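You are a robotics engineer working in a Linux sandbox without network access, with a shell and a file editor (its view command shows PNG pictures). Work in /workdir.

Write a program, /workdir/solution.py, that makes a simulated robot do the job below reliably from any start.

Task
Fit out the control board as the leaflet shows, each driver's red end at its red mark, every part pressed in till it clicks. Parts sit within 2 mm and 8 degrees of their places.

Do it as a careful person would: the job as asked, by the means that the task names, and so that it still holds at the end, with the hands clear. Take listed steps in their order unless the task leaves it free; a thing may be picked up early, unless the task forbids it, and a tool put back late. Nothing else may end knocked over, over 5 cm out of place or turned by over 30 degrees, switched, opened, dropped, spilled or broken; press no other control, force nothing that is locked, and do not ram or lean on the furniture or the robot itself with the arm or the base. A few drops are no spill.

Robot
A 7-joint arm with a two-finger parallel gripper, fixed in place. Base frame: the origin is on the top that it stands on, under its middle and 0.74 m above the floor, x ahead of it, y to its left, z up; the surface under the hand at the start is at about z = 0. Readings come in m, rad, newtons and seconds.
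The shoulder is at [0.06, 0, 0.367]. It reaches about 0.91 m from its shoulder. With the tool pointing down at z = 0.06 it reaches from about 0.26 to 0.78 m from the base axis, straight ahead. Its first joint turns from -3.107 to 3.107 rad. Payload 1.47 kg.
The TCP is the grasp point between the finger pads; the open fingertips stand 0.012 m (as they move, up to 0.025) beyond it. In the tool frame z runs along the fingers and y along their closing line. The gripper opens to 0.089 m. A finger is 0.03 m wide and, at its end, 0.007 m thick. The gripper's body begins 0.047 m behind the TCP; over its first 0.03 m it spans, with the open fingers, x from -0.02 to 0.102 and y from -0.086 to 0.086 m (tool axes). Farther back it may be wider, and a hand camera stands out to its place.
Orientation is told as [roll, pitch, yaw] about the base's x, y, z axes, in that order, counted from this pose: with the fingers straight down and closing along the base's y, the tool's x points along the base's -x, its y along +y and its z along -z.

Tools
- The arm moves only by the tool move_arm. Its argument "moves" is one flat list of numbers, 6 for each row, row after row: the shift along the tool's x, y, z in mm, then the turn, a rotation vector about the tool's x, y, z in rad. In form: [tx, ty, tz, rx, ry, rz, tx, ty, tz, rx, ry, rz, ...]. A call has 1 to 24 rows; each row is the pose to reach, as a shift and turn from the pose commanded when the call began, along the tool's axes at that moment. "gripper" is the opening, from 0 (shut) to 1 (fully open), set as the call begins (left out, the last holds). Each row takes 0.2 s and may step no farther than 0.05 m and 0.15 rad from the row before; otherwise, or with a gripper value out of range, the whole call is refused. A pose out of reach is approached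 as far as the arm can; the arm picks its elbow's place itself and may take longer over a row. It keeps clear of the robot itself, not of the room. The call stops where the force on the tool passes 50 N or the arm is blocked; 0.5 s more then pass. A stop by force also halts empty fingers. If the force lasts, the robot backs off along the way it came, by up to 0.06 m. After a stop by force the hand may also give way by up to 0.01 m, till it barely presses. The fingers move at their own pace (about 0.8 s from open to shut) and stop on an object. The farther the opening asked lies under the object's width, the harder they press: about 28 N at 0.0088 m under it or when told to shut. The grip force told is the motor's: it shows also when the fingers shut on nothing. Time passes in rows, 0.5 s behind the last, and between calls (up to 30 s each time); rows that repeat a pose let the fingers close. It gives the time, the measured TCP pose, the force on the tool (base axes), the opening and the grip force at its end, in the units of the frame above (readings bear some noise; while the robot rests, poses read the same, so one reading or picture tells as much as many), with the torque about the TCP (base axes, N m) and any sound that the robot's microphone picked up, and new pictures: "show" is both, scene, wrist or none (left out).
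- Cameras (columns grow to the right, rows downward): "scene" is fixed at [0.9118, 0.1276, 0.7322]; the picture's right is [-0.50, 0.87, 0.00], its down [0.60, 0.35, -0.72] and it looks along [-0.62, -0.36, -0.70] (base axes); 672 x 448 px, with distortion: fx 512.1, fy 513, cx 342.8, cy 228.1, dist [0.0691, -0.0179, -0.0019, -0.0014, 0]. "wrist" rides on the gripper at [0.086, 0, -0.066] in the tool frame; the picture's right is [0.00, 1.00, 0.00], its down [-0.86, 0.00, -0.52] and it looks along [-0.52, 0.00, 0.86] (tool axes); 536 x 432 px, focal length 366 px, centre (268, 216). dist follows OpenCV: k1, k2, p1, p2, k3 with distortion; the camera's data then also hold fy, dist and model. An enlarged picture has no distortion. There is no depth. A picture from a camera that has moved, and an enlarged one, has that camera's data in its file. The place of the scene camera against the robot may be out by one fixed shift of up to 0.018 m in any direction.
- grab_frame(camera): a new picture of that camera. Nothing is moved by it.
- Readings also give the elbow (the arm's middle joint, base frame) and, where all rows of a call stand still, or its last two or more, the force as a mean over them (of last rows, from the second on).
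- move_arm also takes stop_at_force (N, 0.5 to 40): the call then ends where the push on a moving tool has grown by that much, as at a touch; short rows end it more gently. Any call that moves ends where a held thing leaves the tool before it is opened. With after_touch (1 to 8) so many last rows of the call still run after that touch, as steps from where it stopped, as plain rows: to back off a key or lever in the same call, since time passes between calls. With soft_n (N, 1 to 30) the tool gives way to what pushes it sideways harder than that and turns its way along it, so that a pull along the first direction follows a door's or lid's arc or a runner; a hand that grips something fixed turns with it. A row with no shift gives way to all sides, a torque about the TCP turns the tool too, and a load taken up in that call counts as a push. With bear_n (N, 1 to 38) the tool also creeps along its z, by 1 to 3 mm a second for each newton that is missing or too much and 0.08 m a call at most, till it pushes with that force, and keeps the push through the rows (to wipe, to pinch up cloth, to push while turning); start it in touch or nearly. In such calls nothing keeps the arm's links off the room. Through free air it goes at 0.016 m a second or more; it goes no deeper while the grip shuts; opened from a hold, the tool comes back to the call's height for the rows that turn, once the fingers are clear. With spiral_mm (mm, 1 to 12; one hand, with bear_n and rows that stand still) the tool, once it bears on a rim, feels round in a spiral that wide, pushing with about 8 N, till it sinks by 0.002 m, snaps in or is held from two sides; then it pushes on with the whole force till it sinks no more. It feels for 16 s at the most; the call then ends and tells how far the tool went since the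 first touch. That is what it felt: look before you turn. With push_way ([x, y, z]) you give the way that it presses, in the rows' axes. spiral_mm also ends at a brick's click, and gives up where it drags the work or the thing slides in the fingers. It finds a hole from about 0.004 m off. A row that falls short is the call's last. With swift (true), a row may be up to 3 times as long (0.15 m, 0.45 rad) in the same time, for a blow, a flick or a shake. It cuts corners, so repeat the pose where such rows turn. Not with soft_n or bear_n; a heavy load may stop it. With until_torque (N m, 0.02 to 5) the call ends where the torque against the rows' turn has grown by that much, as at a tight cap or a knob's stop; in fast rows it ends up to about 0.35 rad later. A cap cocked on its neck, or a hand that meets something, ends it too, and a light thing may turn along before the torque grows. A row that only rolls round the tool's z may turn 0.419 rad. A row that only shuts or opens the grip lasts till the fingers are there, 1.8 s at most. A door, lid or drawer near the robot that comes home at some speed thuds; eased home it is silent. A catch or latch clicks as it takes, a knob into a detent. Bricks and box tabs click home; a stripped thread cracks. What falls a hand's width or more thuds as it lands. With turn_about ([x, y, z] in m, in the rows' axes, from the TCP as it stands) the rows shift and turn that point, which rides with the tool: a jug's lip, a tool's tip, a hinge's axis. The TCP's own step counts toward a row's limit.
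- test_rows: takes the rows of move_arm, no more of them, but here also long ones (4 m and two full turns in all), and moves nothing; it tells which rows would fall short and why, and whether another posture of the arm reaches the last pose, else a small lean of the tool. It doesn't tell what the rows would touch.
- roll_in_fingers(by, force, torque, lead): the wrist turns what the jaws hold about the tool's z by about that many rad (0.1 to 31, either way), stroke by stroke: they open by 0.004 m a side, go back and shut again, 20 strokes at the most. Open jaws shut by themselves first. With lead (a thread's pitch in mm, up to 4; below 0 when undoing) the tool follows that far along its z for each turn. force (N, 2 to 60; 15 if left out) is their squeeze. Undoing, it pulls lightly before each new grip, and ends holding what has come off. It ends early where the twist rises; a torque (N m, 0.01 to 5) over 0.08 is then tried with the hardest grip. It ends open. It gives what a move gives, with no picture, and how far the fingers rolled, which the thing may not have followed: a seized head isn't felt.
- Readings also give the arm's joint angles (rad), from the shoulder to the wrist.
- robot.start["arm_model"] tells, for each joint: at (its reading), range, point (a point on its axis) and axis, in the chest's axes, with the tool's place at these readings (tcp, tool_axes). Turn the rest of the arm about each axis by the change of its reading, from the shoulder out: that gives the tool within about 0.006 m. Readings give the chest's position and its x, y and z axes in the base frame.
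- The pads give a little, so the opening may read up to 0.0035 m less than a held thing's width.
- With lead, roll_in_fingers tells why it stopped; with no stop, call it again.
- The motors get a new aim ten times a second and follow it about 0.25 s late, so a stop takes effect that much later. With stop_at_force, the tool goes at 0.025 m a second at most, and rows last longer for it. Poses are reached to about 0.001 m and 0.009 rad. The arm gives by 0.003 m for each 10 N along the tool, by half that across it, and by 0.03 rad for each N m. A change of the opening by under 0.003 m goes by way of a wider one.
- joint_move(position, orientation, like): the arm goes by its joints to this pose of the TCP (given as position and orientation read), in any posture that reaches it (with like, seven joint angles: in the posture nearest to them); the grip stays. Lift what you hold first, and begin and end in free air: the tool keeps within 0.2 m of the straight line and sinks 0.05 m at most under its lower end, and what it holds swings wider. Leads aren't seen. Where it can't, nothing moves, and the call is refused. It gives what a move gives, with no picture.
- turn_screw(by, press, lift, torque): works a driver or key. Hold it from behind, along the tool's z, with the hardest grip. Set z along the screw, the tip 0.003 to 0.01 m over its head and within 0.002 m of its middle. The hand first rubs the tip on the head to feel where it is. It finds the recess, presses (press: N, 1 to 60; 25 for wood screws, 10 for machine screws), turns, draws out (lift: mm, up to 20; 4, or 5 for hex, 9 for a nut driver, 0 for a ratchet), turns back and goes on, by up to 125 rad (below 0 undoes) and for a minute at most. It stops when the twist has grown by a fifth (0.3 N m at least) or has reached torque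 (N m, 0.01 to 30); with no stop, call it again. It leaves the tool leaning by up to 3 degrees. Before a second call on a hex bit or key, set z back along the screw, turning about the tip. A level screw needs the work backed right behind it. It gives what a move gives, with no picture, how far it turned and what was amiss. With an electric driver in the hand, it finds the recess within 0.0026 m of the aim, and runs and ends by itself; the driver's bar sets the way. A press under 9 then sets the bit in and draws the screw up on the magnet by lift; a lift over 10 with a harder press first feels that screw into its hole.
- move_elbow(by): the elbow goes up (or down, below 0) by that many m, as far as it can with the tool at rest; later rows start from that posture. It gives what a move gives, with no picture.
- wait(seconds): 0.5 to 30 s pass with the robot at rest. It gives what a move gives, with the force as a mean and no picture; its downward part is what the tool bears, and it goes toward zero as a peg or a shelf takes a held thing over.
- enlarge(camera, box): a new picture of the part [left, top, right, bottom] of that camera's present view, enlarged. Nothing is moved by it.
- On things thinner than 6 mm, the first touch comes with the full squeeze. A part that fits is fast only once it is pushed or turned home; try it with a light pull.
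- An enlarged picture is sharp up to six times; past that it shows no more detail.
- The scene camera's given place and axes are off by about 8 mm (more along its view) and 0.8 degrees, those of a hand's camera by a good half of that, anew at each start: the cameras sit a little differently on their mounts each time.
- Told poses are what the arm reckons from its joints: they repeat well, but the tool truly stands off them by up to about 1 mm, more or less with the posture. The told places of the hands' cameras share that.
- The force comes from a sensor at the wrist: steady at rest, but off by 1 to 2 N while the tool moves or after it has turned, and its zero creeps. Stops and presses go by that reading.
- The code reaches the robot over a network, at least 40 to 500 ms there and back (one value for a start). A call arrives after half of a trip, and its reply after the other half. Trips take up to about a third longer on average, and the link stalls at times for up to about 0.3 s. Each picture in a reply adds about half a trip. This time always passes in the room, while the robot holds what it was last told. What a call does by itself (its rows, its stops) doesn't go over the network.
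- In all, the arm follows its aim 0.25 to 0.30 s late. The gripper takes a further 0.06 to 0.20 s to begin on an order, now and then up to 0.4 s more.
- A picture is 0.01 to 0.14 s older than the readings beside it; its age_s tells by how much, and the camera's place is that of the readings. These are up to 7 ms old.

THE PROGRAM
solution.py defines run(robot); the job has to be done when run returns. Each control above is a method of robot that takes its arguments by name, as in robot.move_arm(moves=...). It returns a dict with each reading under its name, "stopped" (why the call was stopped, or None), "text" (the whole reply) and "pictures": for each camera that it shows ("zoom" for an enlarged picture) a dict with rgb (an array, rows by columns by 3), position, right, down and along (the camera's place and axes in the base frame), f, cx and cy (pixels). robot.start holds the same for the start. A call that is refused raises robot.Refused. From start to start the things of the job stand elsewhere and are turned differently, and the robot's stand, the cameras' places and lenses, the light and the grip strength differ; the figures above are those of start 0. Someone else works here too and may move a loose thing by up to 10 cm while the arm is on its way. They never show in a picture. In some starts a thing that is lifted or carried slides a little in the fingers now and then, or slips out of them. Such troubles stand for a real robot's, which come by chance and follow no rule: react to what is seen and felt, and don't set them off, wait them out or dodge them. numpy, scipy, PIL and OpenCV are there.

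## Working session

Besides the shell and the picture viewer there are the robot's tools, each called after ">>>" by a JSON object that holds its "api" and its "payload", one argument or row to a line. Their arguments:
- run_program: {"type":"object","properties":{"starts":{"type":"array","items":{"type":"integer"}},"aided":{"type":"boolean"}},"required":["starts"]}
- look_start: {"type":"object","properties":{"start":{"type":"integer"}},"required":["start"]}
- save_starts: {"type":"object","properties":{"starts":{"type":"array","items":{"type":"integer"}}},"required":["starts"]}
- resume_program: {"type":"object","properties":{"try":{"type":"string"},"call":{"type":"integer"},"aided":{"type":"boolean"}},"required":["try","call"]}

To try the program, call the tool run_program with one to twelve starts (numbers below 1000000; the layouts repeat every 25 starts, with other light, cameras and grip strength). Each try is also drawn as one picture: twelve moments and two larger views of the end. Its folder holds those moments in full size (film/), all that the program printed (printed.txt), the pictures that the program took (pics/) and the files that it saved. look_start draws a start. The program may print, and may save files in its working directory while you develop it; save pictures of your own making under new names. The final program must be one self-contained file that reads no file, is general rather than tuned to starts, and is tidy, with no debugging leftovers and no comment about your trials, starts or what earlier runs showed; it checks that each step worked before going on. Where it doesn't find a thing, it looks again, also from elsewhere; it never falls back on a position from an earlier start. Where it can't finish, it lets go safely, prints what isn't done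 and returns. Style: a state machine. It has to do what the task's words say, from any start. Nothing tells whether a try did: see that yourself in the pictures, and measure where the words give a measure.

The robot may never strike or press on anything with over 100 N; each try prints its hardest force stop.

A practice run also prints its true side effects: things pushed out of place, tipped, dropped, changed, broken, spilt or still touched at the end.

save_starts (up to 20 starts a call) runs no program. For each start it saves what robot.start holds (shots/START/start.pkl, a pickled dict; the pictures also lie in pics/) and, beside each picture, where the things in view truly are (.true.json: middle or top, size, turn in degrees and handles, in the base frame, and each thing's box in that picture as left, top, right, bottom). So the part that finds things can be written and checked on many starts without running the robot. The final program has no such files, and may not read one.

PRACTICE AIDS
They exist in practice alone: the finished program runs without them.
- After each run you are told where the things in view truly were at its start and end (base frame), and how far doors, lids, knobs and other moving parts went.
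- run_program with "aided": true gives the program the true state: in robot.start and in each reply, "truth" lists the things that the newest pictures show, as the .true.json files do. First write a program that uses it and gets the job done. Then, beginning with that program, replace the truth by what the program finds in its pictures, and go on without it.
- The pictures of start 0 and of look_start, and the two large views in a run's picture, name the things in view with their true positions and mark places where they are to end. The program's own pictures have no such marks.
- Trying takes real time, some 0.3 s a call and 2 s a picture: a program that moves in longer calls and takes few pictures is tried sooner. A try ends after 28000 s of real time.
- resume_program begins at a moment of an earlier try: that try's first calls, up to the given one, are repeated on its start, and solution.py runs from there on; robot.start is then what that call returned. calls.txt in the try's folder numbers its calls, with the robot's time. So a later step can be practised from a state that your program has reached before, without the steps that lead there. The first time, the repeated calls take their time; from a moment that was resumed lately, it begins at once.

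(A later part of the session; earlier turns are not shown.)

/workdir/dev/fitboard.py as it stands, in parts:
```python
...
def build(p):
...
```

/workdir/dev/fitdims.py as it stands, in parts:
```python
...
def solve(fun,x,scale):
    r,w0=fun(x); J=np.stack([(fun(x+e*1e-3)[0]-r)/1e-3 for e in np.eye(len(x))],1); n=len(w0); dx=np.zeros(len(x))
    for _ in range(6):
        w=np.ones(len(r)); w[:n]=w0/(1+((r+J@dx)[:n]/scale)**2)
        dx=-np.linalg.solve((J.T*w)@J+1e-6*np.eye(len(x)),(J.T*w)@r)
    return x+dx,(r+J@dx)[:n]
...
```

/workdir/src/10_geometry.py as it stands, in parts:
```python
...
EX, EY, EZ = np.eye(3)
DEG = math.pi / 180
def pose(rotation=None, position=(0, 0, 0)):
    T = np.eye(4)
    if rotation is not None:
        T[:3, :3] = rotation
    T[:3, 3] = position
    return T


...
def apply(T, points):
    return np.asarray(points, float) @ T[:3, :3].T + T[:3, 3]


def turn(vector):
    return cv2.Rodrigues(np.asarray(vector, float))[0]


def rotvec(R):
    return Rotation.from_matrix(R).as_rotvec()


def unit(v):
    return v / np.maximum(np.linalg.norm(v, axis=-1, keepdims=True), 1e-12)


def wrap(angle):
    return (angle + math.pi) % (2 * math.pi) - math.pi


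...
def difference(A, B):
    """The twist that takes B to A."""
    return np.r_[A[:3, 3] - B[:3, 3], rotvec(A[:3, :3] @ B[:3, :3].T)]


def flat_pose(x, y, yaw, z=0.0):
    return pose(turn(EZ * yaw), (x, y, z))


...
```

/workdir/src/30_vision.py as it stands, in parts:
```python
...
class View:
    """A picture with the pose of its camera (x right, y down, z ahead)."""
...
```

```bash
cd /workdir; python3 - <<'E'
import pickle,numpy as np
np.set_printoptions(precision=2,suppress=True,linewidth=150)
for run in ('006_start15','005_start0'):
    S=pickle.load(open(f'runs/{run}/shots.pkl','rb')); last=None
    for s in S:
        st=s['state']
        if last==st['time_s']: continue
        last=st['time_s']
        print(s['tag'][:6].ljust(6),np.array(st['position']),np.array(st['orientation']),np.array(st['joint angles']))
for s in range(25):
    st=pickle.load(open(f'shots/{s}/start.pkl','rb')); print(s,np.array(st['position']),np.array(st['joint angles']))
E
tail -30 runs/007_start0/printed.txt | cut -c1-200
```

```text
board  [ 0.46 -0.11  0.15] [-0.    0.54  0.78] [ 0.18  0.38 -0.27  2.14 -0.36  1.03  2.52]
board  [ 0.41 -0.16  0.13] [ 0.01 -0.    0.79] [-0.14  0.12 -0.28  2.56  0.09  0.47  1.86]
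board  [ 0.4  -0.14  0.15] [-0.01  0.1  -0.  ] [-0.03  0.07 -0.34  2.52 -0.03  0.64  2.8 ]
board  [ 0.4  -0.11  0.15] [-0.    0.01 -0.78] [ 1.27  1.12 -1.58  2.52  1.28  1.22  2.72]
board  [ 0.46 -0.17  0.21] [-0.    0.54 -0.78] [ 0.51  1.01 -1.35  1.75  0.86  1.8   2.82]
board  [ 0.44 -0.14  0.17] [-0.04  0.27 -1.28] [ 0.8   1.75 -1.83  2.15  1.52  2.15  3.06]
board  [ 0.44 -0.14  0.17] [-0.04  0.28 -1.28] [ 0.79  1.74 -1.83  2.15  1.52  2.15  3.06]
relay  [ 0.6  -0.14  0.11] [-0.01  0.55 -0.01] [ 0.29  1.63 -1.66  0.89  1.33  2.04  2.47]
relay  [ 0.53 -0.16  0.11] [-0.  -0.2  0.5] [ 0.88  1.64 -1.58  2.14  1.82  1.64  1.39]
relay  [ 0.54 -0.12  0.12] [ 0.  -0.2 -0.8] [ 1.13  1.66 -1.55  2.19  1.71  1.41  2.89]
relay  [ 0.54 -0.12  0.12] [ 0.01 -0.18 -0.96] [ 1.11  1.54 -1.5   2.15  1.61  1.31  3.06]
wide   [ 0.61 -0.1   0.11] [ 0.    0.54 -0.  ] [ 0.39  1.49 -1.36  0.98  1.09  1.89  2.54]
wide   [ 0.53 -0.12  0.11] [-0.01 -0.2   0.5 ] [ 0.97  1.3  -1.41  2.18  1.64  1.31  1.43]
wide   [ 0.54 -0.07  0.11] [ 0.01 -0.2  -0.8 ] [ 1.21  1.38 -1.4   2.19  1.55  1.13  2.97]
wide   [ 0.54 -0.07  0.11] [ 0.01 -0.2  -0.88] [ 1.2   1.4  -1.41  2.17  1.54  1.15  3.06]
fuse   [ 0.45 -0.24  0.1 ] [0.   0.54 0.  ] [ 0.51  1.4  -1.34  1.71  0.94  1.56  2.05]
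fuse   [ 0.38 -0.26  0.1 ] [-0.  -0.2  0.5] [ 0.59  1.02 -1.35  2.4   1.49  1.15  0.89]
fuse   [ 0.38 -0.22  0.1 ] [ 0.  -0.2 -0.8] [ 0.96  1.08 -1.35  2.56  1.62  0.91  2.34]
fuse   [ 0.4  -0.22  0.1 ] [ 0.02 -0.16 -1.38] [ 0.98  1.33 -1.41  2.45  1.57  1.13  3.06]
narl   [ 0.52 -0.27  0.11] [-0.    0.54 -0.  ] [ 0.26  1.38 -1.25  1.29  0.85  1.64  2.22]
narl   [ 0.45 -0.29  0.11] [ 0.  -0.2  0.5] [ 0.43  0.96 -1.22  2.15  1.38  1.09  1.04]
narl   [ 0.45 -0.24  0.11] [ 0.   -0.2  -0.81] [ 0.79  1.06 -1.29  2.31  1.48  0.88  2.48]
narl   [ 0.47 -0.24  0.11] [ 0.01 -0.17 -1.28] [ 0.81  1.27 -1.37  2.21  1.47  1.07  3.06]
nar    [ 0.35 -0.25  0.11] [ 0.    0.54 -0.  ] [ 0.62  1.21 -1.29  2.09  0.83  1.32  1.95]
nar    [ 0.28 -0.27  0.11] [ 0.  -0.2  0.5] [ 0.53  0.71 -1.4   2.6   1.32  0.93  0.71]
nar    [ 0.29 -0.22  0.11] [ 0.01 -0.2  -0.8 ] [ 1.01  0.8  -1.45  2.8   1.6   0.7   2.11]
nar    [ 0.31 -0.22  0.11] [ 0.02 -0.15 -1.55] [ 1.02  1.1  -1.44  2.69  1.49  0.95  3.06]
rackA  [ 0.58 -0.33  0.18] [ 0.    0.21 -0.78] [ 0.    1.2  -1.18  1.13  1.01  1.6   2.91]
rackB  [ 0.65 -0.25  0.18] [ 0.    0.2  -0.78] [ 0.09  1.52 -1.72  0.95  1.61  1.92  3.06]
drvlie [ 0.47 -0.24  0.11] [-0.    0.54 -0.  ] [-0.58  0.73  0.2   1.66 -0.35  1.29  2.93]
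drvlie [ 0.4  -0.24  0.11] [-0.  -0.2  0. ] [-1.16  0.27  0.48  2.6   0.03  0.16  2.41]
drvlie [ 0.42 -0.2   0.11] [ 0.01 -0.2  -1.2 ] [ 0.85  0.73 -1.16  2.47  1.22  0.52  3.06]
drvlie [ 0.42 -0.26  0.11] [ 0.  -0.1  1.2] [ 0.2   0.54 -0.85  2.24  0.8   0.72  0.7 ]
extr   [ 0.51 -0.24  0.11] [-0.01  0.54 -0.01] [ 0.26  1.16 -1.    1.41  0.6   1.5   2.35]
extr   [ 0.44 -0.25  0.11] [ 0.  -0.2  0. ] [ 0.48  0.61 -1.03  2.35  1.25  0.63  1.61]
extr   [ 0.46 -0.21  0.11] [ 0.  -0.2 -1.2] [ 0.9   1.05 -1.29  2.32  1.35  0.83  3.06]
extr   [ 0.46 -0.27  0.12] [ 0.  -0.1  1.2] [ 0.39  0.84 -1.1   2.07  1.07  0.99  0.61]
stick  [ 0.52 -0.34  0.13] [0.   0.54 0.  ] [ 0.    1.37 -1.19  1.03  0.77  1.69  2.21]
stick  [ 0.44 -0.34  0.13] [ 0.  -0.2  0. ] [ 0.34  0.96 -1.23  2.09  1.37  1.03  1.5 ]
stick  [ 0.47 -0.31  0.13] [ 0.   -0.2  -1.21] [ 0.61  1.13 -1.31  2.13  1.36  0.94  2.92]
stick  [ 0.47 -0.37  0.13] [ 0.   -0.1   1.21] [ 0.11  0.97 -1.09  1.77  1.05  1.15  0.55]
axis   [ 0.46 -0.4   0.11] [-0.    0.55 -0.01] [-0.01  1.41 -1.25  1.2   0.8   1.58  2.06]
axis   [ 0.38 -0.4   0.11] [ 0.01 -0.2   0.  ] [ 0.16  1.02 -1.23  2.08  1.42  1.09  1.32]
axis   [ 0.41 -0.36  0.11] [ 0.  -0.2 -1.2] [ 0.45  1.13 -1.28  2.17  1.44  0.92  2.7 ]
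axis   [ 0.4  -0.38  0.12] [ 0.  -0.1 -0.6] [ 0.29  1.08 -1.26  2.07  1.33  1.04  2.07]
0 [ 0.28 -0.25  0.29] [-0.96 -0.43  0.1   2.57  0.05  1.    2.24]
1 [0.33 0.3  0.29] [ 0.73 -0.18  0.1   2.33  0.02  0.99 -2.33]
2 [ 0.44 -0.    0.29] [ 1.21 -0.59 -1.1   2.38 -0.58  1.13 -2.68]
3 [0.09 0.44 0.33] [ 1.39 -0.08  0.1   2.12  0.01  1.1  -1.65]
4 [0.45 0.28 0.31] [ 0.44  0.07  0.19  2.02 -0.02  1.06 -2.5 ]
5 [ 0.03 -0.43  0.3 ] [-1.69 -0.09  0.04  2.23  0.    1.01  1.49]
6 [0.48 0.23 0.26] [ 0.1   0.12  0.4   2.1  -0.06  0.93 -2.61]
7 [0.46 0.27 0.3 ] [ 0.3   0.07  0.29  2.04 -0.03  1.03 -2.53]
8 [0.32 0.39 0.35] [ 0.87 -0.01  0.12  2.    0.    1.16 -2.15]
9 [0.29 0.4  0.32] [ 0.95 -0.    0.1   2.08  0.    1.07 -2.09]
10 [0.42 0.18 0.35] [ 1.27 -0.35 -0.72  2.23 -0.25  1.19 -2.47]
11 [ 0.42 -0.2   0.33] [-0.83 -0.21  0.3   2.24  0.07  1.1   2.58]
12 [0.46 0.02 0.26] [-1.52 -1.    1.32  2.31  0.99  1.36  2.44]
13 [ 0.45 -0.09  0.29] [-1.78 -0.95  1.26  2.27  0.91  1.39  2.2 ]
14 [0.28 0.39 0.32] [ 0.96 -0.06  0.1   2.13  0.01  1.07 -2.08]
15 [ 0.48 -0.19  0.26] [ 0.01  0.05 -0.43  2.2   0.03  0.9   2.7 ]
16 [ 0.38 -0.34  0.34] [-0.84 -0.02  0.01  2.04 -0.    1.12  2.32]
17 [ 0.46 -0.04  0.31] [ 1.45  1.06 -1.93  2.23  0.96  1.52  2.29]
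18 [0.34 0.3  0.31] [ 0.7  -0.17  0.11  2.27  0.02  1.04 -2.34]
19 [0.09 0.47 0.27] [ 1.39  0.07  0.11  2.13 -0.01  0.94 -1.64]
20 [0.43 0.11 0.3 ] [ 1.58 -0.66 -1.13  2.33 -0.64  1.21 -2.34]
21 [ 0.45 -0.12  0.34] [-1.81 -0.87  1.16  2.17  0.78  1.46  2.2 ]
22 [0.53 0.02 0.32] [-1.42  0.6   1.69  2.03 -0.63  1.26 -2.63]
23 [ 0.36 -0.22  0.29] [-0.93 -0.28  0.29  2.44  0.1   0.97  2.44]
24 [0.28 0.38 0.27] [ 0.93 -0.04  0.11  2.26  0.01  0.92 -2.11]
STOP stopped in row 10: the force on the tool changed by as much as was asked; the commanded pose now lies on the row's line, as far along as the tool got
probe [0.002 0.351 1.574] 0.0221 [0.4005, -0.0499, 0.0288] [-0.4, 0.2, 0.4]
STOP stopped in row 10: the force on the tool changed by as much as was asked; the commanded pose now lies on the row's line, as far along as the tool got
probe [-0.002  0.504  1.569] 0.0221 [0.4001, -0.05, 0.0296] [0.2, -0.3, 0.6]
STOP stopped in row 10: the force on the tool changed by as much as was asked; the commanded pose now lies on the row's line, as far along as the tool got
probe [0.    0.651 1.571] 0.0221 [0.3999, -0.0495, 0.0294] [0.2, 0.5, 0.8]
STOP stopped in row 10: the force on the tool changed by as much as was asked; the commanded pose now lies on the row's line, as far along as the tool got
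probe [-0.002  0.803  1.571] 0.0221 [0.3998, -0.0495, 0.0284] [-0.5, 0.3, 0.4]
STOP stopped in row 11: the force on the tool changed by as much as was asked; the commanded pose now lies on the row's line, as far along as the tool got
probe [0.    0.995 1.569] 0.0221 [0.3997, -0.0499, 0.0264] [-0.1, -0.2, 0.2]
STOP stopped in row 11: the force on the tool changed by as much as was asked; the commanded pose now lies on the row's line, as far along as the tool got
probe [ 0.    -0.096  1.571] 0.0221 [0.4005, -0.0499, 0.0267] [0.1, -0.5, 0.5]
STOP stopped in row 10: the force on the tool changed by as much as was asked; the commanded pose now lies on the row's line, as far along as the tool got
probe [-0.003 -0.201  1.571] 0.0221 [0.4002, -0.0493, 0.0279] [0.1, 0.1, 0.4]
STOP stopped in row 10: the force on the tool changed by as much as was asked; the commanded pose now lies on the row's line, as far along as the tool got
probe [ 0.    -0.351  1.571] 0.0221 [0.4004, -0.0499, 0.029] [0.4, -0.3, 0.1]
STOP stopped in row 10: the force on the tool changed by as much as was asked; the commanded pose now lies on the row's line, as far along as the tool got
probe [ 0.002 -0.501  1.571] 0.0221 [0.3998, -0.0498, 0.0295] [0.0, 0.0, 0.5]
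STOP stopped in row 10: the force on the tool changed by as much as was asked; the commanded pose now lies on the row's line, as far along as the tool got
probe [ 0.    -0.654  1.571] 0.0221 [0.4007, -0.0495, 0.0293] [0.2, 0.1, 0.2]
STOP stopped in row 10: the force on the tool changed by as much as was asked; the commanded pose now lies on the row's line, as far along as the tool got
probe [-0.004 -0.798  1.573] 0.0221 [0.4001, -0.0503, 0.0285] [0.2, 0.0, 0.3]
STOP stopped in row 10: the force on the tool changed by as much as was asked; the commanded pose now lies on the row's line, as far along as the tool got
probe [0.154 0.    0.   ] 0.0221 [0.4006, -0.0501, 0.0274] [0.1, 0.5, 0.6]
STOP stopped in row 10: the force on the tool changed by as much as was asked; the commanded pose now lies on the row's line, as far along as the tool got
probe [ 0.297 -0.003  0.   ] 0.0221 [0.3994, -0.0504, 0.0291] [0.0, -0.4, 0.8]
STOP stopped in row 10: the force on the tool changed by as much as was asked; the commanded pose now lies on the row's line, as far along as the tool got
probe [ 0.504 -0.002  0.002] 0.0216 [0.4, -0.05, 0.0299] [-0.2, 0.6, 0.8]
STOP stopped in row 10: the force on the tool changed by as much as was asked; the commanded pose now lies on the row's line, as far along as the tool got
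probe [ 0.701 -0.003  0.002] 0.0216 [0.4002, -0.0502, 0.0302] [-0.1, 0.7, 0.8]
```

```bash
cd /workdir; python3 - <<'E'
import pickle,numpy as np,cv2
S=pickle.load(open('runs/007_start0/shots.pkl','rb'))
for i,s in enumerate(S): print(i,s['tag'],s['pic']['rgb'].shape,s['pic']['f'],s['state']['gripper_width'],s['state']['position'])
ims=[(255*(S[i]['pic']['rgb']/255.)**.6).astype('u1')[:,:,::-1] for i in (0,2,5,8)]
cv2.imwrite('tmp/a.png',np.vstack([np.hstack(ims[:2]),np.hstack(ims[2:])]))
E
```

```text
0 fromx- (448, 672, 3) 1031.6 0.0889 [0.525, -0.0933, 0.3008]
1 fromx- (448, 672, 3) 3068.6 0.0224 [0.5249, -0.0934, 0.301]
2 fromx- (448, 672, 3) 1031.6 0.0224 [0.5249, -0.0934, 0.301]
3 fromy (448, 672, 3) 1031.6 0.0889 [0.5247, -0.0936, 0.3012]
4 fromy (448, 672, 3) 3068.6 0.0221 [0.5247, -0.0939, 0.3014]
5 fromy (448, 672, 3) 1031.6 0.0221 [0.5247, -0.0939, 0.3014]
6 fromy (448, 672, 3) 1031.6 0.0889 [0.5254, -0.0932, 0.3015]
7 fromy (448, 672, 3) 3068.6 0.0221 [0.5254, -0.0935, 0.3013]
8 fromy (448, 672, 3) 1031.6 0.0221 [0.5254, -0.0935, 0.3013]
```

View /workdir/tmp/a.png

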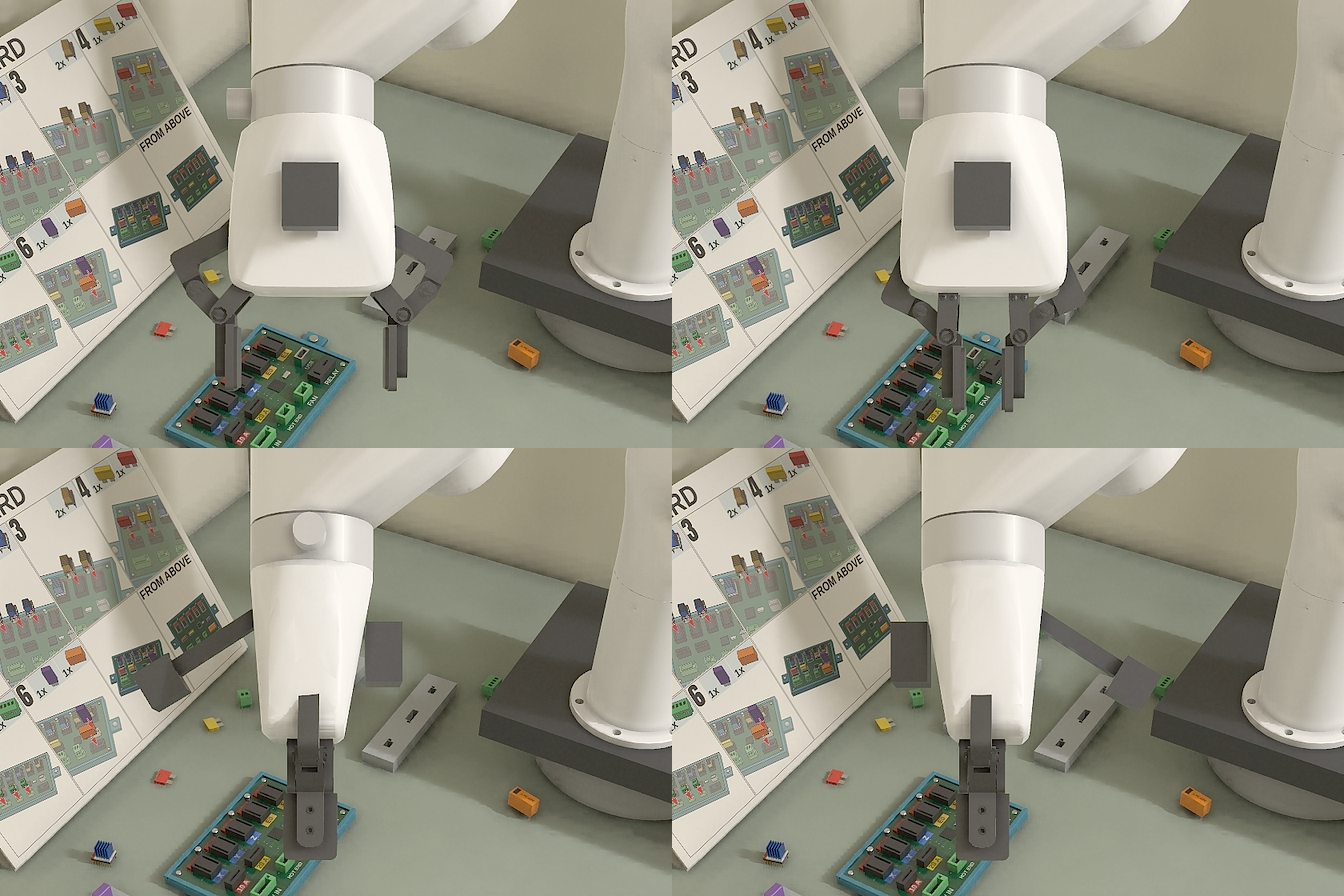

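```bash
cd /workdir; python3 - <<'E'
import pickle,numpy as np,cv2
S=pickle.load(open('runs/006_start15/shots.pkl','rb'))
g=lambda i:(255*(S[i]['pic']['rgb'][:432,:536]/255.)**.7).astype('u1')[:,:,::-1]
ims=[cv2.resize(g(i),(536,432)) for i in (0,7,9,69,73,50)]
cv2.imwrite('tmp/a.png',np.vstack([np.hstack(ims[:3]),np.hstack(ims[3:])]))
print([(i,s['tag'],round(s['pic']['f'])) for i,s in enumerate(S)][66:])
E
```

```text
[(66, 'nar', 1831), (67, 'nar', 1815), (68, 'nar', 1831), (69, 'rackA', 366), (70, 'rackA', 1815), (71, 'rackA', 1831), (72, 'rackA', 1815), (73, 'rackB', 366), (74, 'rackB', 1831), (75, 'rackB', 1815), (76, 'rackB', 1815)]
```

View /workdir/tmp/a.png

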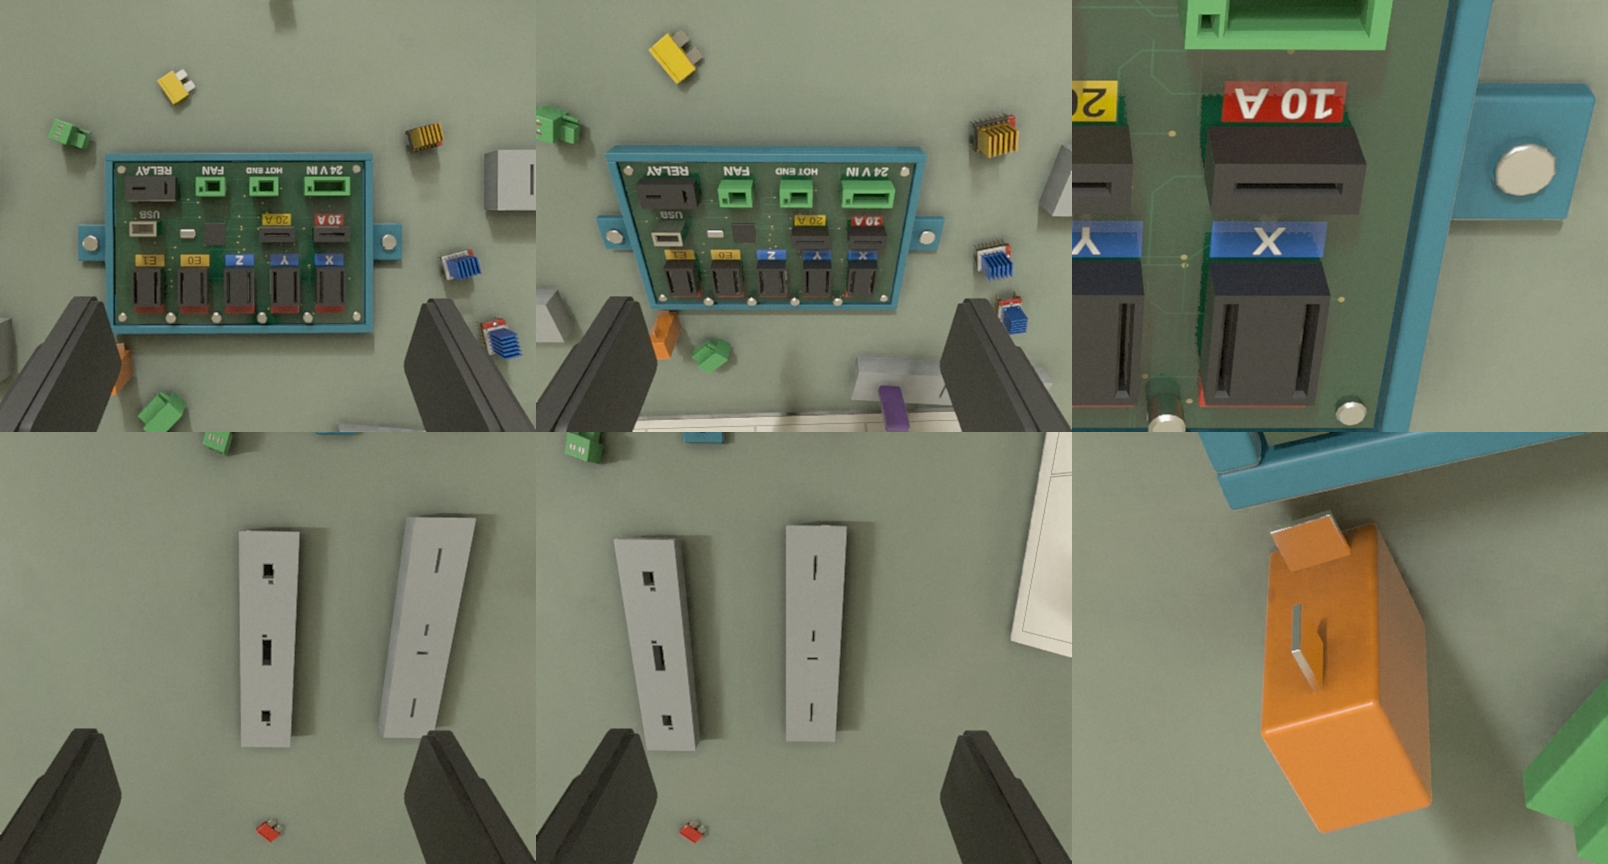

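```bash
cd /workdir; rm tmp/parts_init.pkl tmp/m_wrist*.png; cp -r src dev/src_ctx1
cat >> src/10_geometry.py <<'E'


class Solid:
    """Oriented boxes for keeping things apart. Each box wants a berth of its own."""

    def __init__(self, middle, axes, half, berth):
        self.middle, self.axes, self.half, self.berth = middle, axes, half, berth

    @classmethod
    def of(cls, boxes, berth=0.0):
        lo, hi = (np.array([b[k] for b in boxes], float) for k in (1, 2))
        return cls((lo + hi) / 2, np.tile(np.eye(3), (len(lo), 1, 1)), (hi - lo) / 2, berth + np.zeros(len(lo)))

    @classmethod
    def joined(cls, solids):
        return cls(*(np.concatenate(x) for x in zip(*((s.middle, s.axes, s.half, s.berth) for s in solids))))

    def at(self, T):
        return Solid(apply(T, self.middle), T[:3, :3] @ self.axes, self.half, self.berth)

    def distances(self, points):
        """From each point to each box, less the box's berth."""
        local = points @ self.axes.transpose(1, 0, 2).reshape(3, -1)
        local = local.reshape(*points.shape[:-1], -1, 3) - np.einsum("ni,nij->nj", self.middle, self.axes)
        return np.linalg.norm(np.maximum(np.abs(local) - self.half, 0), axis=-1) - self.berth

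    def clearance(self, poses, other, enough=3.0):
        """For each of the poses: the room that is left between this solid, put there, and the other."""
        middle = self.middle @ poses[:, :3, :3].transpose(0, 2, 1) + poses[:, None, :3, 3]
        reach = np.linalg.norm(self.half, axis=1) + self.berth + enough
        k, a, b = np.nonzero(other.distances(middle) < reach[:, None])
        gaps = box_gaps(middle[k, a], poses[k, :3, :3] @ self.axes[a], self.half[a],
                        other.middle[b], other.axes[b], other.half[b]) - self.berth[a] - other.berth[b]
        room = np.full(len(poses), enough)
        np.minimum.at(room, k, gaps)
        return room


def box_gaps(middle_a, axes_a, half_a, middle_b, axes_b, half_b):
    """The widest gap along any separating axis, for pairs of boxes; below 0 where they overlap."""
    R = axes_a.transpose(0, 2, 1) @ axes_b
    t, size = np.einsum("nij,ni->nj", axes_a, middle_b - middle_a), np.abs(R)
    faces_a = np.abs(t) - half_a - np.einsum("njk,nk->nj", size, half_b)
    faces_b = np.abs(np.einsum("nj,njk->nk", t, R)) - half_b - np.einsum("nj,njk->nk", half_a, size)
    i, j = [1, 2, 0], [2, 0, 1]
    edges = (np.abs(t[:, j, None] * R[:, i] - t[:, i, None] * R[:, j])
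             - half_a[:, i, None] * size[:, j] - half_a[:, j, None] * size[:, i]
             - half_b[:, None, i] * size[:, :, j] - half_b[:, None, j] * size[:, :, i])
    edges = np.where(size < 0.999, edges / np.sqrt(np.maximum(1 - R ** 2, 1e-6)), -np.inf)
    return np.maximum(np.maximum(faces_a, faces_b).max(1), edges.max((1, 2)))
E
cat > src/40_arm.py <<'E'

# ----------------------------------------------------------------------------
# The arm.
# ----------------------------------------------------------------------------

FINGERS_DOWN = np.diag([-1.0, 1.0, -1.0])
CAMERA_TILT = 0.544
CAMERA = pose(np.column_stack([EY, (-math.cos(CAMERA_TILT), 0, -math.sin(CAMERA_TILT)),
                               (-math.sin(CAMERA_TILT), 0, math.cos(CAMERA_TILT))]), (86.2, 0, -65.1))
WIDEST = 88.9
GIVE = 0.3   # mm that the arm yields for each N along the tool


class Kinematics:
    """Joint angles to poses and back, for many at once."""

    LEVER = 200.0   # mm that count as much as one rad
    LINK_BALLS = ((2, 4, 66.0, 4), (4, 5, 56.0, 6), (5, 7, 50.0, 2))   # from joint, to joint, radius, count

    def __init__(self, start):
        model = start["arm_model"]
        chest = pose(np.array(start["chest axes"]).T, 1000 * np.array(start["chest position"]))
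        self.rest, self.limits = np.array(model["at"]), np.array(model["range"]).T + [[0.15], [-0.15]]
        self.limits[0, 3], self.limits[1, 3] = 0.62, self.limits[1, 3] + 0.1
        self.axes = unit(np.array(model["axis"]) @ chest[:3, :3].T)
        self.points = apply(chest, 1000 * np.array(model["point"]))
        self.tool = chest @ pose(np.array(model["tool_axes"]).T, 1000 * np.array(model["tcp"]))
        self.tool[:3, :3] = turn(rotvec(self.tool[:3, :3]))

    def forward(self, joints):
        """The tool's poses, and the joints' points and axes."""
        R, t, points, axes = np.eye(3), np.zeros((len(joints), 3)), [], []
        for axis, point, angle in zip(self.axes, self.points, (joints - self.rest).T):
            K = np.cross(np.eye(3), axis)
            points.append(R @ point + t)
            R = R @ (np.eye(3) + np.sin(angle)[:, None, None] * K + (1 - np.cos(angle))[:, None, None] * (K @ K))
            t = points[-1] - R @ point
            axes.append(R @ axis)
        poses = np.tile(np.eye(4), (len(joints), 1, 1))
        poses[:, :3, :3], poses[:, :3, 3] = R, t
        return poses @ self.tool, np.stack(points, 1), np.stack(axes, 1)

    def balls(self, joints):
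        """Balls that cover the upper arm, the forearm and the wrist: their middles and radii."""
        points = self.forward(joints)[1]
        middles = [points[:, a - 1] + share * (points[:, b - 1] - points[:, a - 1])
                   for a, b, _, count in self.LINK_BALLS for share in np.arange(1, count + 1) / count]
        return np.stack(middles, 1), np.concatenate([[radius] * count for _, _, radius, count in self.LINK_BALLS])

    def inverse(self, goals, near=None):
        """Joint angles for the goals, with the elbow up or else near a given posture, and how
        awkward each is (infinite if it is out of reach)."""
        joints = np.zeros((len(goals), 7))
        if near is None:
            wrist = goals[:, :3, 3] - 240 * goals[:, :3, 2] - self.points[0]
            joints[:] = (0, 0.4, 0, 1.8, 0, 0.9, 0)
            joints[:, 0] = np.arctan2(wrist[:, 1], wrist[:, 0])
            miss = rotvec(goals[:, :3, :3].transpose(0, 2, 1) @ self.forward(joints)[0][:, :3, :3])
            joints[:, 6] = wrap(-miss[:, 2])
            liked, liking = np.zeros(7), np.array([0, 0, 60, 0, 8, 0, 0])
        else:
            joints[:] = liked = near
            liking = np.full(7, 10)
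        for step in range(28):
            poses, points, axes = self.forward(joints)
            miss = np.c_[goals[:, :3, 3] - poses[:, :3, 3],
                         self.LEVER * rotvec(goals[:, :3, :3] @ poses[:, :3, :3].transpose(0, 2, 1))]
            jacobian = np.concatenate([np.cross(axes, poses[:, None, :3, 3] - points), self.LEVER * axes], 2)
            beyond = joints - np.clip(joints, *self.limits)
            if near is None and step < 14:
                joints[:, 6], beyond[:, 6] = wrap(joints[:, 6]), 0
            barrier, damping = 3000.0 * (beyond != 0), 4000.0 * 0.7 ** step + 20
            normal = jacobian @ jacobian.transpose(0, 2, 1) + np.eye(7) * (liking + barrier + damping)[:, None]
            pull = (jacobian @ miss[..., None])[..., 0] - liking * (joints - liked) - barrier * beyond
            change = np.linalg.solve(normal, pull[..., None])[..., 0]
            joints += change / np.maximum(np.abs(change).max(1, keepdims=True) / 0.5, 1)
        ease = np.linalg.svd(jacobian, compute_uv=False)[:, -1]
        awkward = np.abs(joints[:, 2]) + 0.2 * np.abs(joints[:, 4]) + 15 / np.maximum(ease, 1)
        reached = (np.linalg.norm(miss, axis=1) < 1.5) & (np.abs(beyond).max(1) < 0.05) & (ease > 10)
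        return joints, np.where(reached, awkward, np.inf)
E
cat > dev/lib.py <<'E'
import glob,pickle,time,sys,os,json
for _f in sorted(glob.glob('/workdir/src/*.py')): exec(compile(open(_f).read(),_f,'exec'))
np.set_printoptions(precision=2,suppress=True,linewidth=170)
E
cat > tmp/t.py <<'E'
exec(open('dev/lib.py').read())
st=pickle.load(open('shots/15/start.pkl','rb')); K=Kinematics(st)
S=pickle.load(open('runs/006_start15/shots.pkl','rb'))
q=np.array([s['state']['joint angles'] for s in S]); P=np.array([s['state']['position'] for s in S])*1000
T=K.forward(q)[0]; print(np.abs(T[:,:3,3]-P).max(0),(T[:,:3,3]-P).std(0))
rng=np.random.default_rng(0)
for r in (170,200,230,260,300,400,500,600,700,730,760,790,830):
  out=[]
  for tilt in (0,25,45,62):
    G=np.array([pose(turn(EZ*rng.uniform(-4,4))@turn(EY*tilt*DEG)@FINGERS_DOWN,(60+r,0,28)) for _ in range(200)])
    t=time.time(); j,a=K.inverse(G); ok=np.isfinite(a); out.append('%3d%% %.2f j3 %.2f'%(100*ok.mean(),np.median(a[ok]) if ok.any() else 0,np.abs(j[ok,2]).max() if ok.any() else 0))
  print(r,out,round(time.time()-t,3))
E
python3 tmp/t.py
```

```text
[0.88 0.83 0.79] [0.31 0.29 0.29]
170 ['  1% 0.67 j3 0.32', ' 86% 0.73 j3 0.43', '100% 0.60 j3 0.46', ' 99% 0.53 j3 0.40'] 0.052
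200 ['100% 0.31 j3 0.24', ' 89% 0.55 j3 0.60', ' 92% 0.60 j3 0.51', '100% 0.57 j3 0.43'] 0.052
230 ['100% 0.34 j3 0.19', ' 94% 0.54 j3 0.93', ' 91% 0.63 j3 0.61', '100% 0.56 j3 0.50'] 0.053
260 ['100% 0.36 j3 0.11', ' 85% 0.43 j3 0.52', ' 95% 0.69 j3 0.63', ' 94% 0.55 j3 0.53'] 0.052
300 ['100% 0.35 j3 0.02', '100% 0.43 j3 0.32', ' 93% 0.55 j3 0.90', ' 91% 0.60 j3 0.65'] 0.055
400 ['100% 0.25 j3 0.10', '100% 0.44 j3 0.63', '100% 0.37 j3 0.72', ' 95% 0.44 j3 0.78'] 0.057
500 ['100% 0.18 j3 0.17', '100% 0.41 j3 0.58', ' 99% 0.40 j3 0.84', ' 80% 0.45 j3 0.81'] 0.051
600 ['100% 0.19 j3 0.26', '100% 0.44 j3 0.53', ' 78% 0.52 j3 0.83', ' 65% 0.50 j3 0.98'] 0.051
700 ['100% 0.40 j3 0.48', ' 63% 0.44 j3 0.13', ' 60% 0.64 j3 0.74', ' 57% 0.64 j3 1.08'] 0.057
730 ['  0% 0.00 j3 0.00', ' 53% 0.39 j3 0.10', ' 54% 0.69 j3 0.69', ' 50% 0.70 j3 1.07'] 0.056
760 ['  0% 0.00 j3 0.00', ' 45% 0.40 j3 0.09', ' 47% 0.68 j3 0.60', ' 50% 0.76 j3 1.09'] 0.055
790 ['  0% 0.00 j3 0.00', ' 26% 0.45 j3 0.08', ' 44% 0.70 j3 0.45', ' 41% 0.82 j3 1.09'] 0.055
830 ['  0% 0.00 j3 0.00', '  0% 0.00 j3 0.00', ' 16% 0.65 j3 0.26', ' 16% 1.12 j3 1.02'] 0.056
```

```bash
cd /workdir; cat > build.sh <<'E'
#!/bin/bash
# usage: build.sh [extra dev file appended]
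cat src/*.py $1 > solution.py; python3 -m py_compile solution.py && wc -l solution.py
E
chmod +x build.sh
cat > dev/exp1.py <<'E'

def run(robot):
    np.set_printoptions(precision=2,suppress=True,linewidth=170)
    K=Kinematics(robot.start)
    def told(r): return pose(Rotation.from_euler('xyz',r['orientation']).as_matrix()@FINGERS_DOWN,1000*np.array(r['position']))
    def jm(T,like=None):
        q,a=K.inverse(T[None]); q=q[0] if like is None else like
        try: r=robot.joint_move(position=list(T[:3,3]/1000),orientation=list(Rotation.from_matrix(T[:3,:3]@FINGERS_DOWN).as_euler('xyz')),like=list(q))
        except robot.Refused as e: print('refused',e); return None
        print('jm t',r['time_s'],r['stopped'],'dq',np.array(r['joint angles'])-q,'q',q); return r
    def err(r,T): return difference(told(r),T)*[1,1,1,1000,1000,1000]
    def cam(T):
        v=View(robot.grab_frame(camera='wrist')['pictures']['wrist']); return difference(v.told@inverse(CAMERA),T)*[1,1,1,1000,1000,1000]
    T=flat_pose(400,-150,0.3,300)@pose(FINGERS_DOWN)
    r=jm(T); print(r['text'][:200]); print(err(r,T)); print('cam',cam(T))
    for k in range(2): r=robot.wait(seconds=0.5); print(err(r,T))
    print('cam',cam(T))
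    for d in ([0,0,40,0,0,0],[0.5,0,0,0,0,0],[0,0.5,0,0,0,0],[0,-1,0,0,0,0],[30,0,30,0,0,0.1],[0,0,0,0,0,0.02]):
        d=np.array(d,float); r=robot.move_arm(moves=list(d)); T=T@pose(turn(d[3:]),d[:3]); print(d,r['time_s'],err(r,T),'cam',cam(T))
    for x,y,z,yaw,tilt in ((400,-150,120,0.3,0),(400,-150,120,2.5,0),(400,-150,120,-2.5,0),(550,100,100,1.57,1.0),(350,-250,100,-1.57,-0.5),(300,-200,100,0,0),(300,-200,100,0,0)):
        T=flat_pose(x,y,yaw,z)@pose(turn(EY*tilt)@FINGERS_DOWN); q0=np.array(r['joint angles']); q1=K.inverse(T[None])[0][0]
        P=K.forward(q0+np.linspace(0,1,30)[:,None]*(q1-q0))[0][:,:3,3]
        print('lin path: sink',min(P[0,2],P[-1,2])-P[:,2].min(),'dev',np.linalg.norm(P-np.linspace(P[0],P[-1],30),axis=1).max(),'dqmax',np.abs(q1-q0).max())
        r2=jm(T)
        if r2: r=r2; print(err(r,T),'cam',cam(T),r['ft_force'])
    print(robot.test_rows(moves=[0,0,30,0,0,0,0,0,60,0,0,0]))
    print(robot.test_rows(moves=[0,0,30,0,0,0,250,0,30,0,0,0]))
E
./build.sh dev/exp1.py
```

```text
584 solution.py
```

>>> {"api": "run_program", "payload": {
  "starts": [15]
}}

```text
start 15: the program ran to its end; ended at 33 s after 33 calls; force stops 0; side effects: none; picture: runs/008_start15/film.png
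truly, at the start (base frame, m): axis driver middle [0.36, 0.157, 0.012], turned -63.0 degrees; extruder driver middle [0.319, -0.104, 0.012], turned 59.0 degrees; axis driver middle [0.361, -0.03, 0.012], turned 60.0 degrees; axis driver middle [0.378, 0.021, 0.012], turned 148.0 degrees; firmware stick middle [0.491, 0.026, 0.027], turned -50.0 degrees; narrow terminal plug middle [0.312, -0.248, 0.01], turned 57.0 degrees; wide terminal plug middle [0.568, -0.1, 0.008], turned -179.0 degrees; narrow terminal plug middle [0.48, -0.269, 0.008], turned -154.0 degrees; blade fuse middle [0.408, -0.245, 0.002], turned 80.0 degrees; bed relay middle [0.565, -0.143, 0.015], turned -129.0 degrees; blade fuse middle [0.726, -0.464, 0.002], turned 1.0 degrees; module rack middle [0.597, -0.343, 0.008], turned -45.0 degrees; module rack middle [0.668, -0.258, 0.008], turned -45.0 degrees; control board leaflet middle [0.678, 0.059, 0.133], turned -42.0 degrees; module rack middle [0.458, 0.066, 0.008], turned -50.0 degrees; module rack middle [0.251, 0.003, 0.008], turned -45.0 degrees
truly, at the end (base frame, m): axis driver middle [0.36, 0.157, 0.012], turned -63.0 degrees; extruder driver middle [0.319, -0.104, 0.012], turned 59.0 degrees; axis driver middle [0.361, -0.03, 0.012], turned 60.0 degrees; axis driver middle [0.378, 0.021, 0.012], turned 148.0 degrees; firmware stick middle [0.491, 0.026, 0.027], turned -50.0 degrees; narrow terminal plug middle [0.312, -0.248, 0.01], turned 57.0 degrees; narrow terminal plug middle [0.48, -0.269, 0.008], turned -154.0 degrees; blade fuse middle [0.408, -0.245, 0.002], turned 80.0 degrees; blade fuse middle [0.726, -0.464, 0.002], turned 1.0 degrees; module rack middle [0.251, 0.003, 0.008], turned -45.0 degrees; module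 rack middle [0.458, 0.066, 0.008], turned -50.0 degrees; module rack middle [0.597, -0.343, 0.008], turned -45.0 degrees; module rack middle [0.668, -0.258, 0.008], turned -45.0 degrees
am [ 0.69  0.07 -0.6  -1.92  0.62  1.9 ]
[ 0. -1.  0.  0.  0.  0.] 7.6 [ 0.03  0.03 -0.4  -2.5   1.31  4.  ] cam [ 0.44 -0.1  -0.45 -1.73  0.08  1.4 ]
[30.   0.  30.   0.   0.   0.1] 8.6 [ 0.39  0.39  0.3  -2.36  1.56  3.  ] cam [ 0.19  0.36 -0.22 -1.66  1.03  0.65]
[0.   0.   0.   0.   0.   0.02] 9.5 [ 0.19  0.19  0.1  -2.33  1.61  1.  ] cam [ 0.31  0.04 -0.16 -2.67  1.36 -0.17]
lin path: sink 0.0 dev 5.552177438885075 dqmax 0.38466100273364356
jm t 10.9 None dq [-0.  0.  0. -0. -0.  0.  0.] q [-0.42  0.13  0.    2.61  0.    0.41  2.43]
[ 0.2   0.2  -0.6   1.32  2.5  -1.  ] cam [ 0.26 -0.01 -0.52  1.78  0.76 -2.43] [0.0, 0.1, -0.2]
lin path: sink 0.0 dev 0.035780598188618 dqmax 2.2021254523038234
jm t 14.4 None dq [-0.1   0.    0.1  -0.   -0.04  0.    0.03] q [-0.42  0.13  0.    2.61  0.    0.41  0.23]
[-0.2  0.4 -0.2 -1.   2.  -2. ] cam [ 0.64  0.19 -0.27 -0.36  2.19 -4.68] [-0.3, -0.6, -0.8]
lin path: sink 0.0 dev 0.06576776508538063 dqmax 1.31450969966777
jm t 16.8 None dq [-0.08  0.    0.08 -0.   -0.03 -0.    0.02] q [-0.42  0.13  0.    2.61  0.    0.41 -1.06]
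[ 0.2  0.2 -0.3 -2.8  0.4  2. ] cam [ 0.89  0.41 -0.26 -1.52 -0.62  0.08] [-0.5, 0.0, -1.1]
lin path: sink 14.533692044881619 dev 25.049296762979605 dqmax 3.602901569625399
jm t 21.8 None dq [-0.   -0.06 -0.05  0.13 -0.02 -0.1   0.01] q [ 0.6   0.87 -0.07  1.63 -0.78  1.37  2.57]
[ -7.5  -27.2   -1.7   18.98  -8.82  10.38] cam [ -6.78 -26.13  -1.75  21.06  -9.85   9.65] [-20.4, -35.3, 8.5]
lin path: sink 0.0 dev 98.70820801626843 dqmax 3.3309137498874613
jm t 26.5 None dq [ 0.07  0.   -0.07 -0.    0.01 -0.01 -0.  ] q [-0.63  0.22 -0.02  2.59 -1.54  0.39 -0.75]
[-0.1  -0.1  -0.1  -1.01  3.51  3.08] cam [ 0.35  0.24 -0.6  -0.01  1.93  0.  ] [-0.5, 0.1, -0.8]
lin path: sink 2.2354113076854674 dev 9.353527357008087 dqmax 3.198336615592944
jm t 31.1 None dq [ 0.17 -0.   -0.16  0.    0.04 -0.01 -0.03] q [-0.69  0.06  0.    2.81  0.    0.27  2.45]
[ 0.1  0.2 -0.2 -3.  -3.   2. ] cam [ 0.16 -0.26 -0.15 -2.14 -4.03 -0.28] [0.1, 0.3, 0.5]
lin path: sink 0.02450182266164802 dev 0.08056217377389176 dqmax 0.16778528945630822
jm t 32.3 None dq [ 0.17 -0.   -0.16  0.    0.04 -0.01 -0.03] q [-0.69  0.06  0.    2.81  0.    0.27  2.45]
[ 0.  -0.2  0.  -3.  -3.   2. ] cam [ 0.16 -0.42 -0.15 -2.19 -4.05  0.26] [0.0, 0.1, 0.1]
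{'stopped': None, 'text': 'every row is in reach', 'every row is in reach': '', 'pictures': {}}
{'stopped': None, 'text': 'every row is in reach', 'every row is in reach': '', 'pictures': {}}
```

```bash
cd /workdir; head -22 runs/008_start15/printed.txt | cut -c1-220; head -12 runs/008_start15/calls.txt | cut -c1-200
```

```text
jm t 1.3 None dq [ 0. -0.  0.  0. -0. -0.  0.] q [-0.42 -0.3  -0.    2.43  0.    1.01  2.43]
time_s: 1.3
position: [0.3995, -0.1495, 0.3001]
orientation: [-0.003, 0.0, 0.304]
ft_force: [-0.1, -0.1, 0.2]
wrist_torque: [0.01, 0.0, 0.0]
gripper_width: 0.0888
gripper_force: 0.1
joint angles: [-0.
[-0.5   0.5   0.1  -2.86 -0.89  4.  ]
cam [-0.03  0.26  0.12 -2.82 -1.08  2.11]
[-0.1   0.3   0.   -2.5   1.31  4.  ]
[-0.1   0.3   0.   -2.5   1.31  4.  ]
cam [ 0.19  0.16  0.02 -2.02  0.32  1.43]
[ 0.  0. 40.  0.  0.  0.] 4.8 [-0.4   0.4  -0.5  -2.5   1.31  4.  ] cam [ 0.15  0.3  -0.42 -1.75  0.87  1.71]
[0.5 0.  0.  0.  0.  0. ] 5.7 [ 0.28 -0.35 -0.2  -2.5   1.31  4.  ] cam [ 0.58 -0.69 -0.37 -2.08  0.19  1.52]
[0.  0.5 0.  0.  0.  0. ] 6.7 [ 0.23  0.47 -0.3  -2.5   1.31  4.  ] cam [ 0.69  0.07 -0.6  -1.92  0.62  1.9 ]
[ 0. -1.  0.  0.  0.  0.] 7.6 [ 0.03  0.03 -0.4  -2.5   1.31  4.  ] cam [ 0.44 -0.1  -0.45 -1.73  0.08  1.4 ]
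[30.   0.  30.   0.   0.   0.1] 8.6 [ 0.39  0.39  0.3  -2.36  1.56  3.  ] cam [ 0.19  0.36 -0.22 -1.66  1.03  0.65]
[0.   0.   0.   0.   0.   0.02] 9.5 [ 0.19  0.19  0.1  -2.33  1.61  1.  ] cam [ 0.31  0.04 -0.16 -2.67  1.36 -0.17]
lin path: sink 0.0 dev 5.552177438885075 dqmax 0.38466100273364356
jm t 10.9 None dq [-0.  0.  0. -0. -0.  0.  0.] q [-0.42  0.13  0.    2.61  0.    0.41  2.43]
1 1.3 s joint_move
2 1.4 s grab_frame
3 2.5 s wait
4 3.6 s wait
5 3.7 s grab_frame
6 4.8 s move_arm
7 4.8 s grab_frame
8 5.7 s move_arm
9 5.8 s grab_frame
10 6.7 s move_arm
11 6.7 s grab_frame
12 7.6 s move_arm
```

View /workdir/runs/008_start15/film.png

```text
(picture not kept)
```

```bash
cd /workdir; python3 - <<'E'
import pickle,numpy as np,cv2
S=pickle.load(open('runs/005_start0/shots.pkl','rb')); S2=pickle.load(open('runs/006_start15/shots.pkl','rb'))
g=lambda s:(255*(s['pic']['rgb'][36:396,88:448]/255.)**.7).astype('u1')[:,:,::-1]
ims=[g(S[i]) for i in (8,9,10,11,5,13)]+[g(S2[i]) for i in (54,58,62,66)]
cv2.imwrite('tmp/a.png',np.vstack([np.hstack(ims[:5]),np.hstack(ims[5:])]))
p,T,E,D,df=pickle.load(open('tmp/board_fit.pkl','rb')); print({k:round(float(v),2) for k,v in p.items()}); print(T.round(3),E.round(4))
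E
ls runs/004_start0/pics | head -30
```

```text
{'zp': 9.0, 'pitch': 29.0, 'lw': 18.12, 'l0': 7.55, 'l1': 14.73, 'dw': 18.12, 'd0': 14.75, 'd1': 38.86, 'dz': 17.32, 'sx': 6.35, 'sw': 2.35, 'sv': 26.85, 'sl': 19.01, 'rw': 18.07, 'r1': 45.0, 'f1u': -58.01, 'f2u': -23.99, 'fw': 22.09, 'fv': -5.86, 'fl': 9.26, 'fz': 18.88, 'fsw': 15.99, 'fsl': 2.01, 'flw': 18.11, 'fl0': -18.36, 'fl1': -11.19, 'wu': -55.02, 'ww': 27.61, 'n1u': -16.01, 'n2u': 16.99, 'nw': 17.48, 'pv': -35.74, 'pl': 11.13, 'pz': 19.96, 'ru': 55.01, 'rW': 31.11, 'rv': -34.73, 'rl': 15.03, 'rz': 16.93, 'uu': 57.99, 'uw': 16.12, 'uv': -9.72, 'ul': 8.91, 'uz': 21.88, 'cu': 15.94, 'cv': -5.9, 'cw': 13.97, 'cz': 10.46, 'Fu': 86.02, 'Fv': 57.98, 'Ft': 4.62, 'Fz': 10.14, 'Fb': 0.7, 'tu': 107.87, 'tw': 23.73, 'tz': 2.71, 'h0': -11.39, 'h1': 8.62, 'k0': 9.33, 'k1': 12.22, 'kv0': 0.1, 'kv1': 3.52, 'hw': 7.17, 'g0': -6.3, 'g1': 3.52, 'j0': 4.3, 'j1': 7.12, 'uhw': 13.53, 'uhl': 5.98, 'b1u': -7.73, 'b1w': 2.17, 'b1l': 8.2, 'b2u': 7.02, 'b2w': 1.51, 'b2l': 8.42}
[[ 7.06000e-01  7.08000e-01 -3.00000e-03  4.53520e+02]
 [-7.08000e-01  7.06000e-01 -3.00000e-03 -1.40955e+02]
 [-0.00000e+00  4.00000e-03  1.00000e+00  1.36400e+00]
 [ 0.00000e+00  0.00000e+00  0.00000e+00  1.00000e+00]] [[ 1.      0.0061  0.0051  0.9014]
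 [-0.0062  0.9999  0.0085 -1.8693]
 [-0.005  -0.0086  1.      2.7674]
 [ 0.      0.      0.      1.    ]]
000_scene.json
000_scene.png
000_wrist.json
000_wrist.png
002_wrist.json
002_wrist.png
003_zoom.json
003_zoom.png
004_zoom.json
004_zoom.png
005_zoom.json
005_zoom.png
006_zoom.json
006_zoom.png
009_wrist.json
009_wrist.png
010_zoom.json
010_zoom.png
011_scene.json
011_scene.png
```

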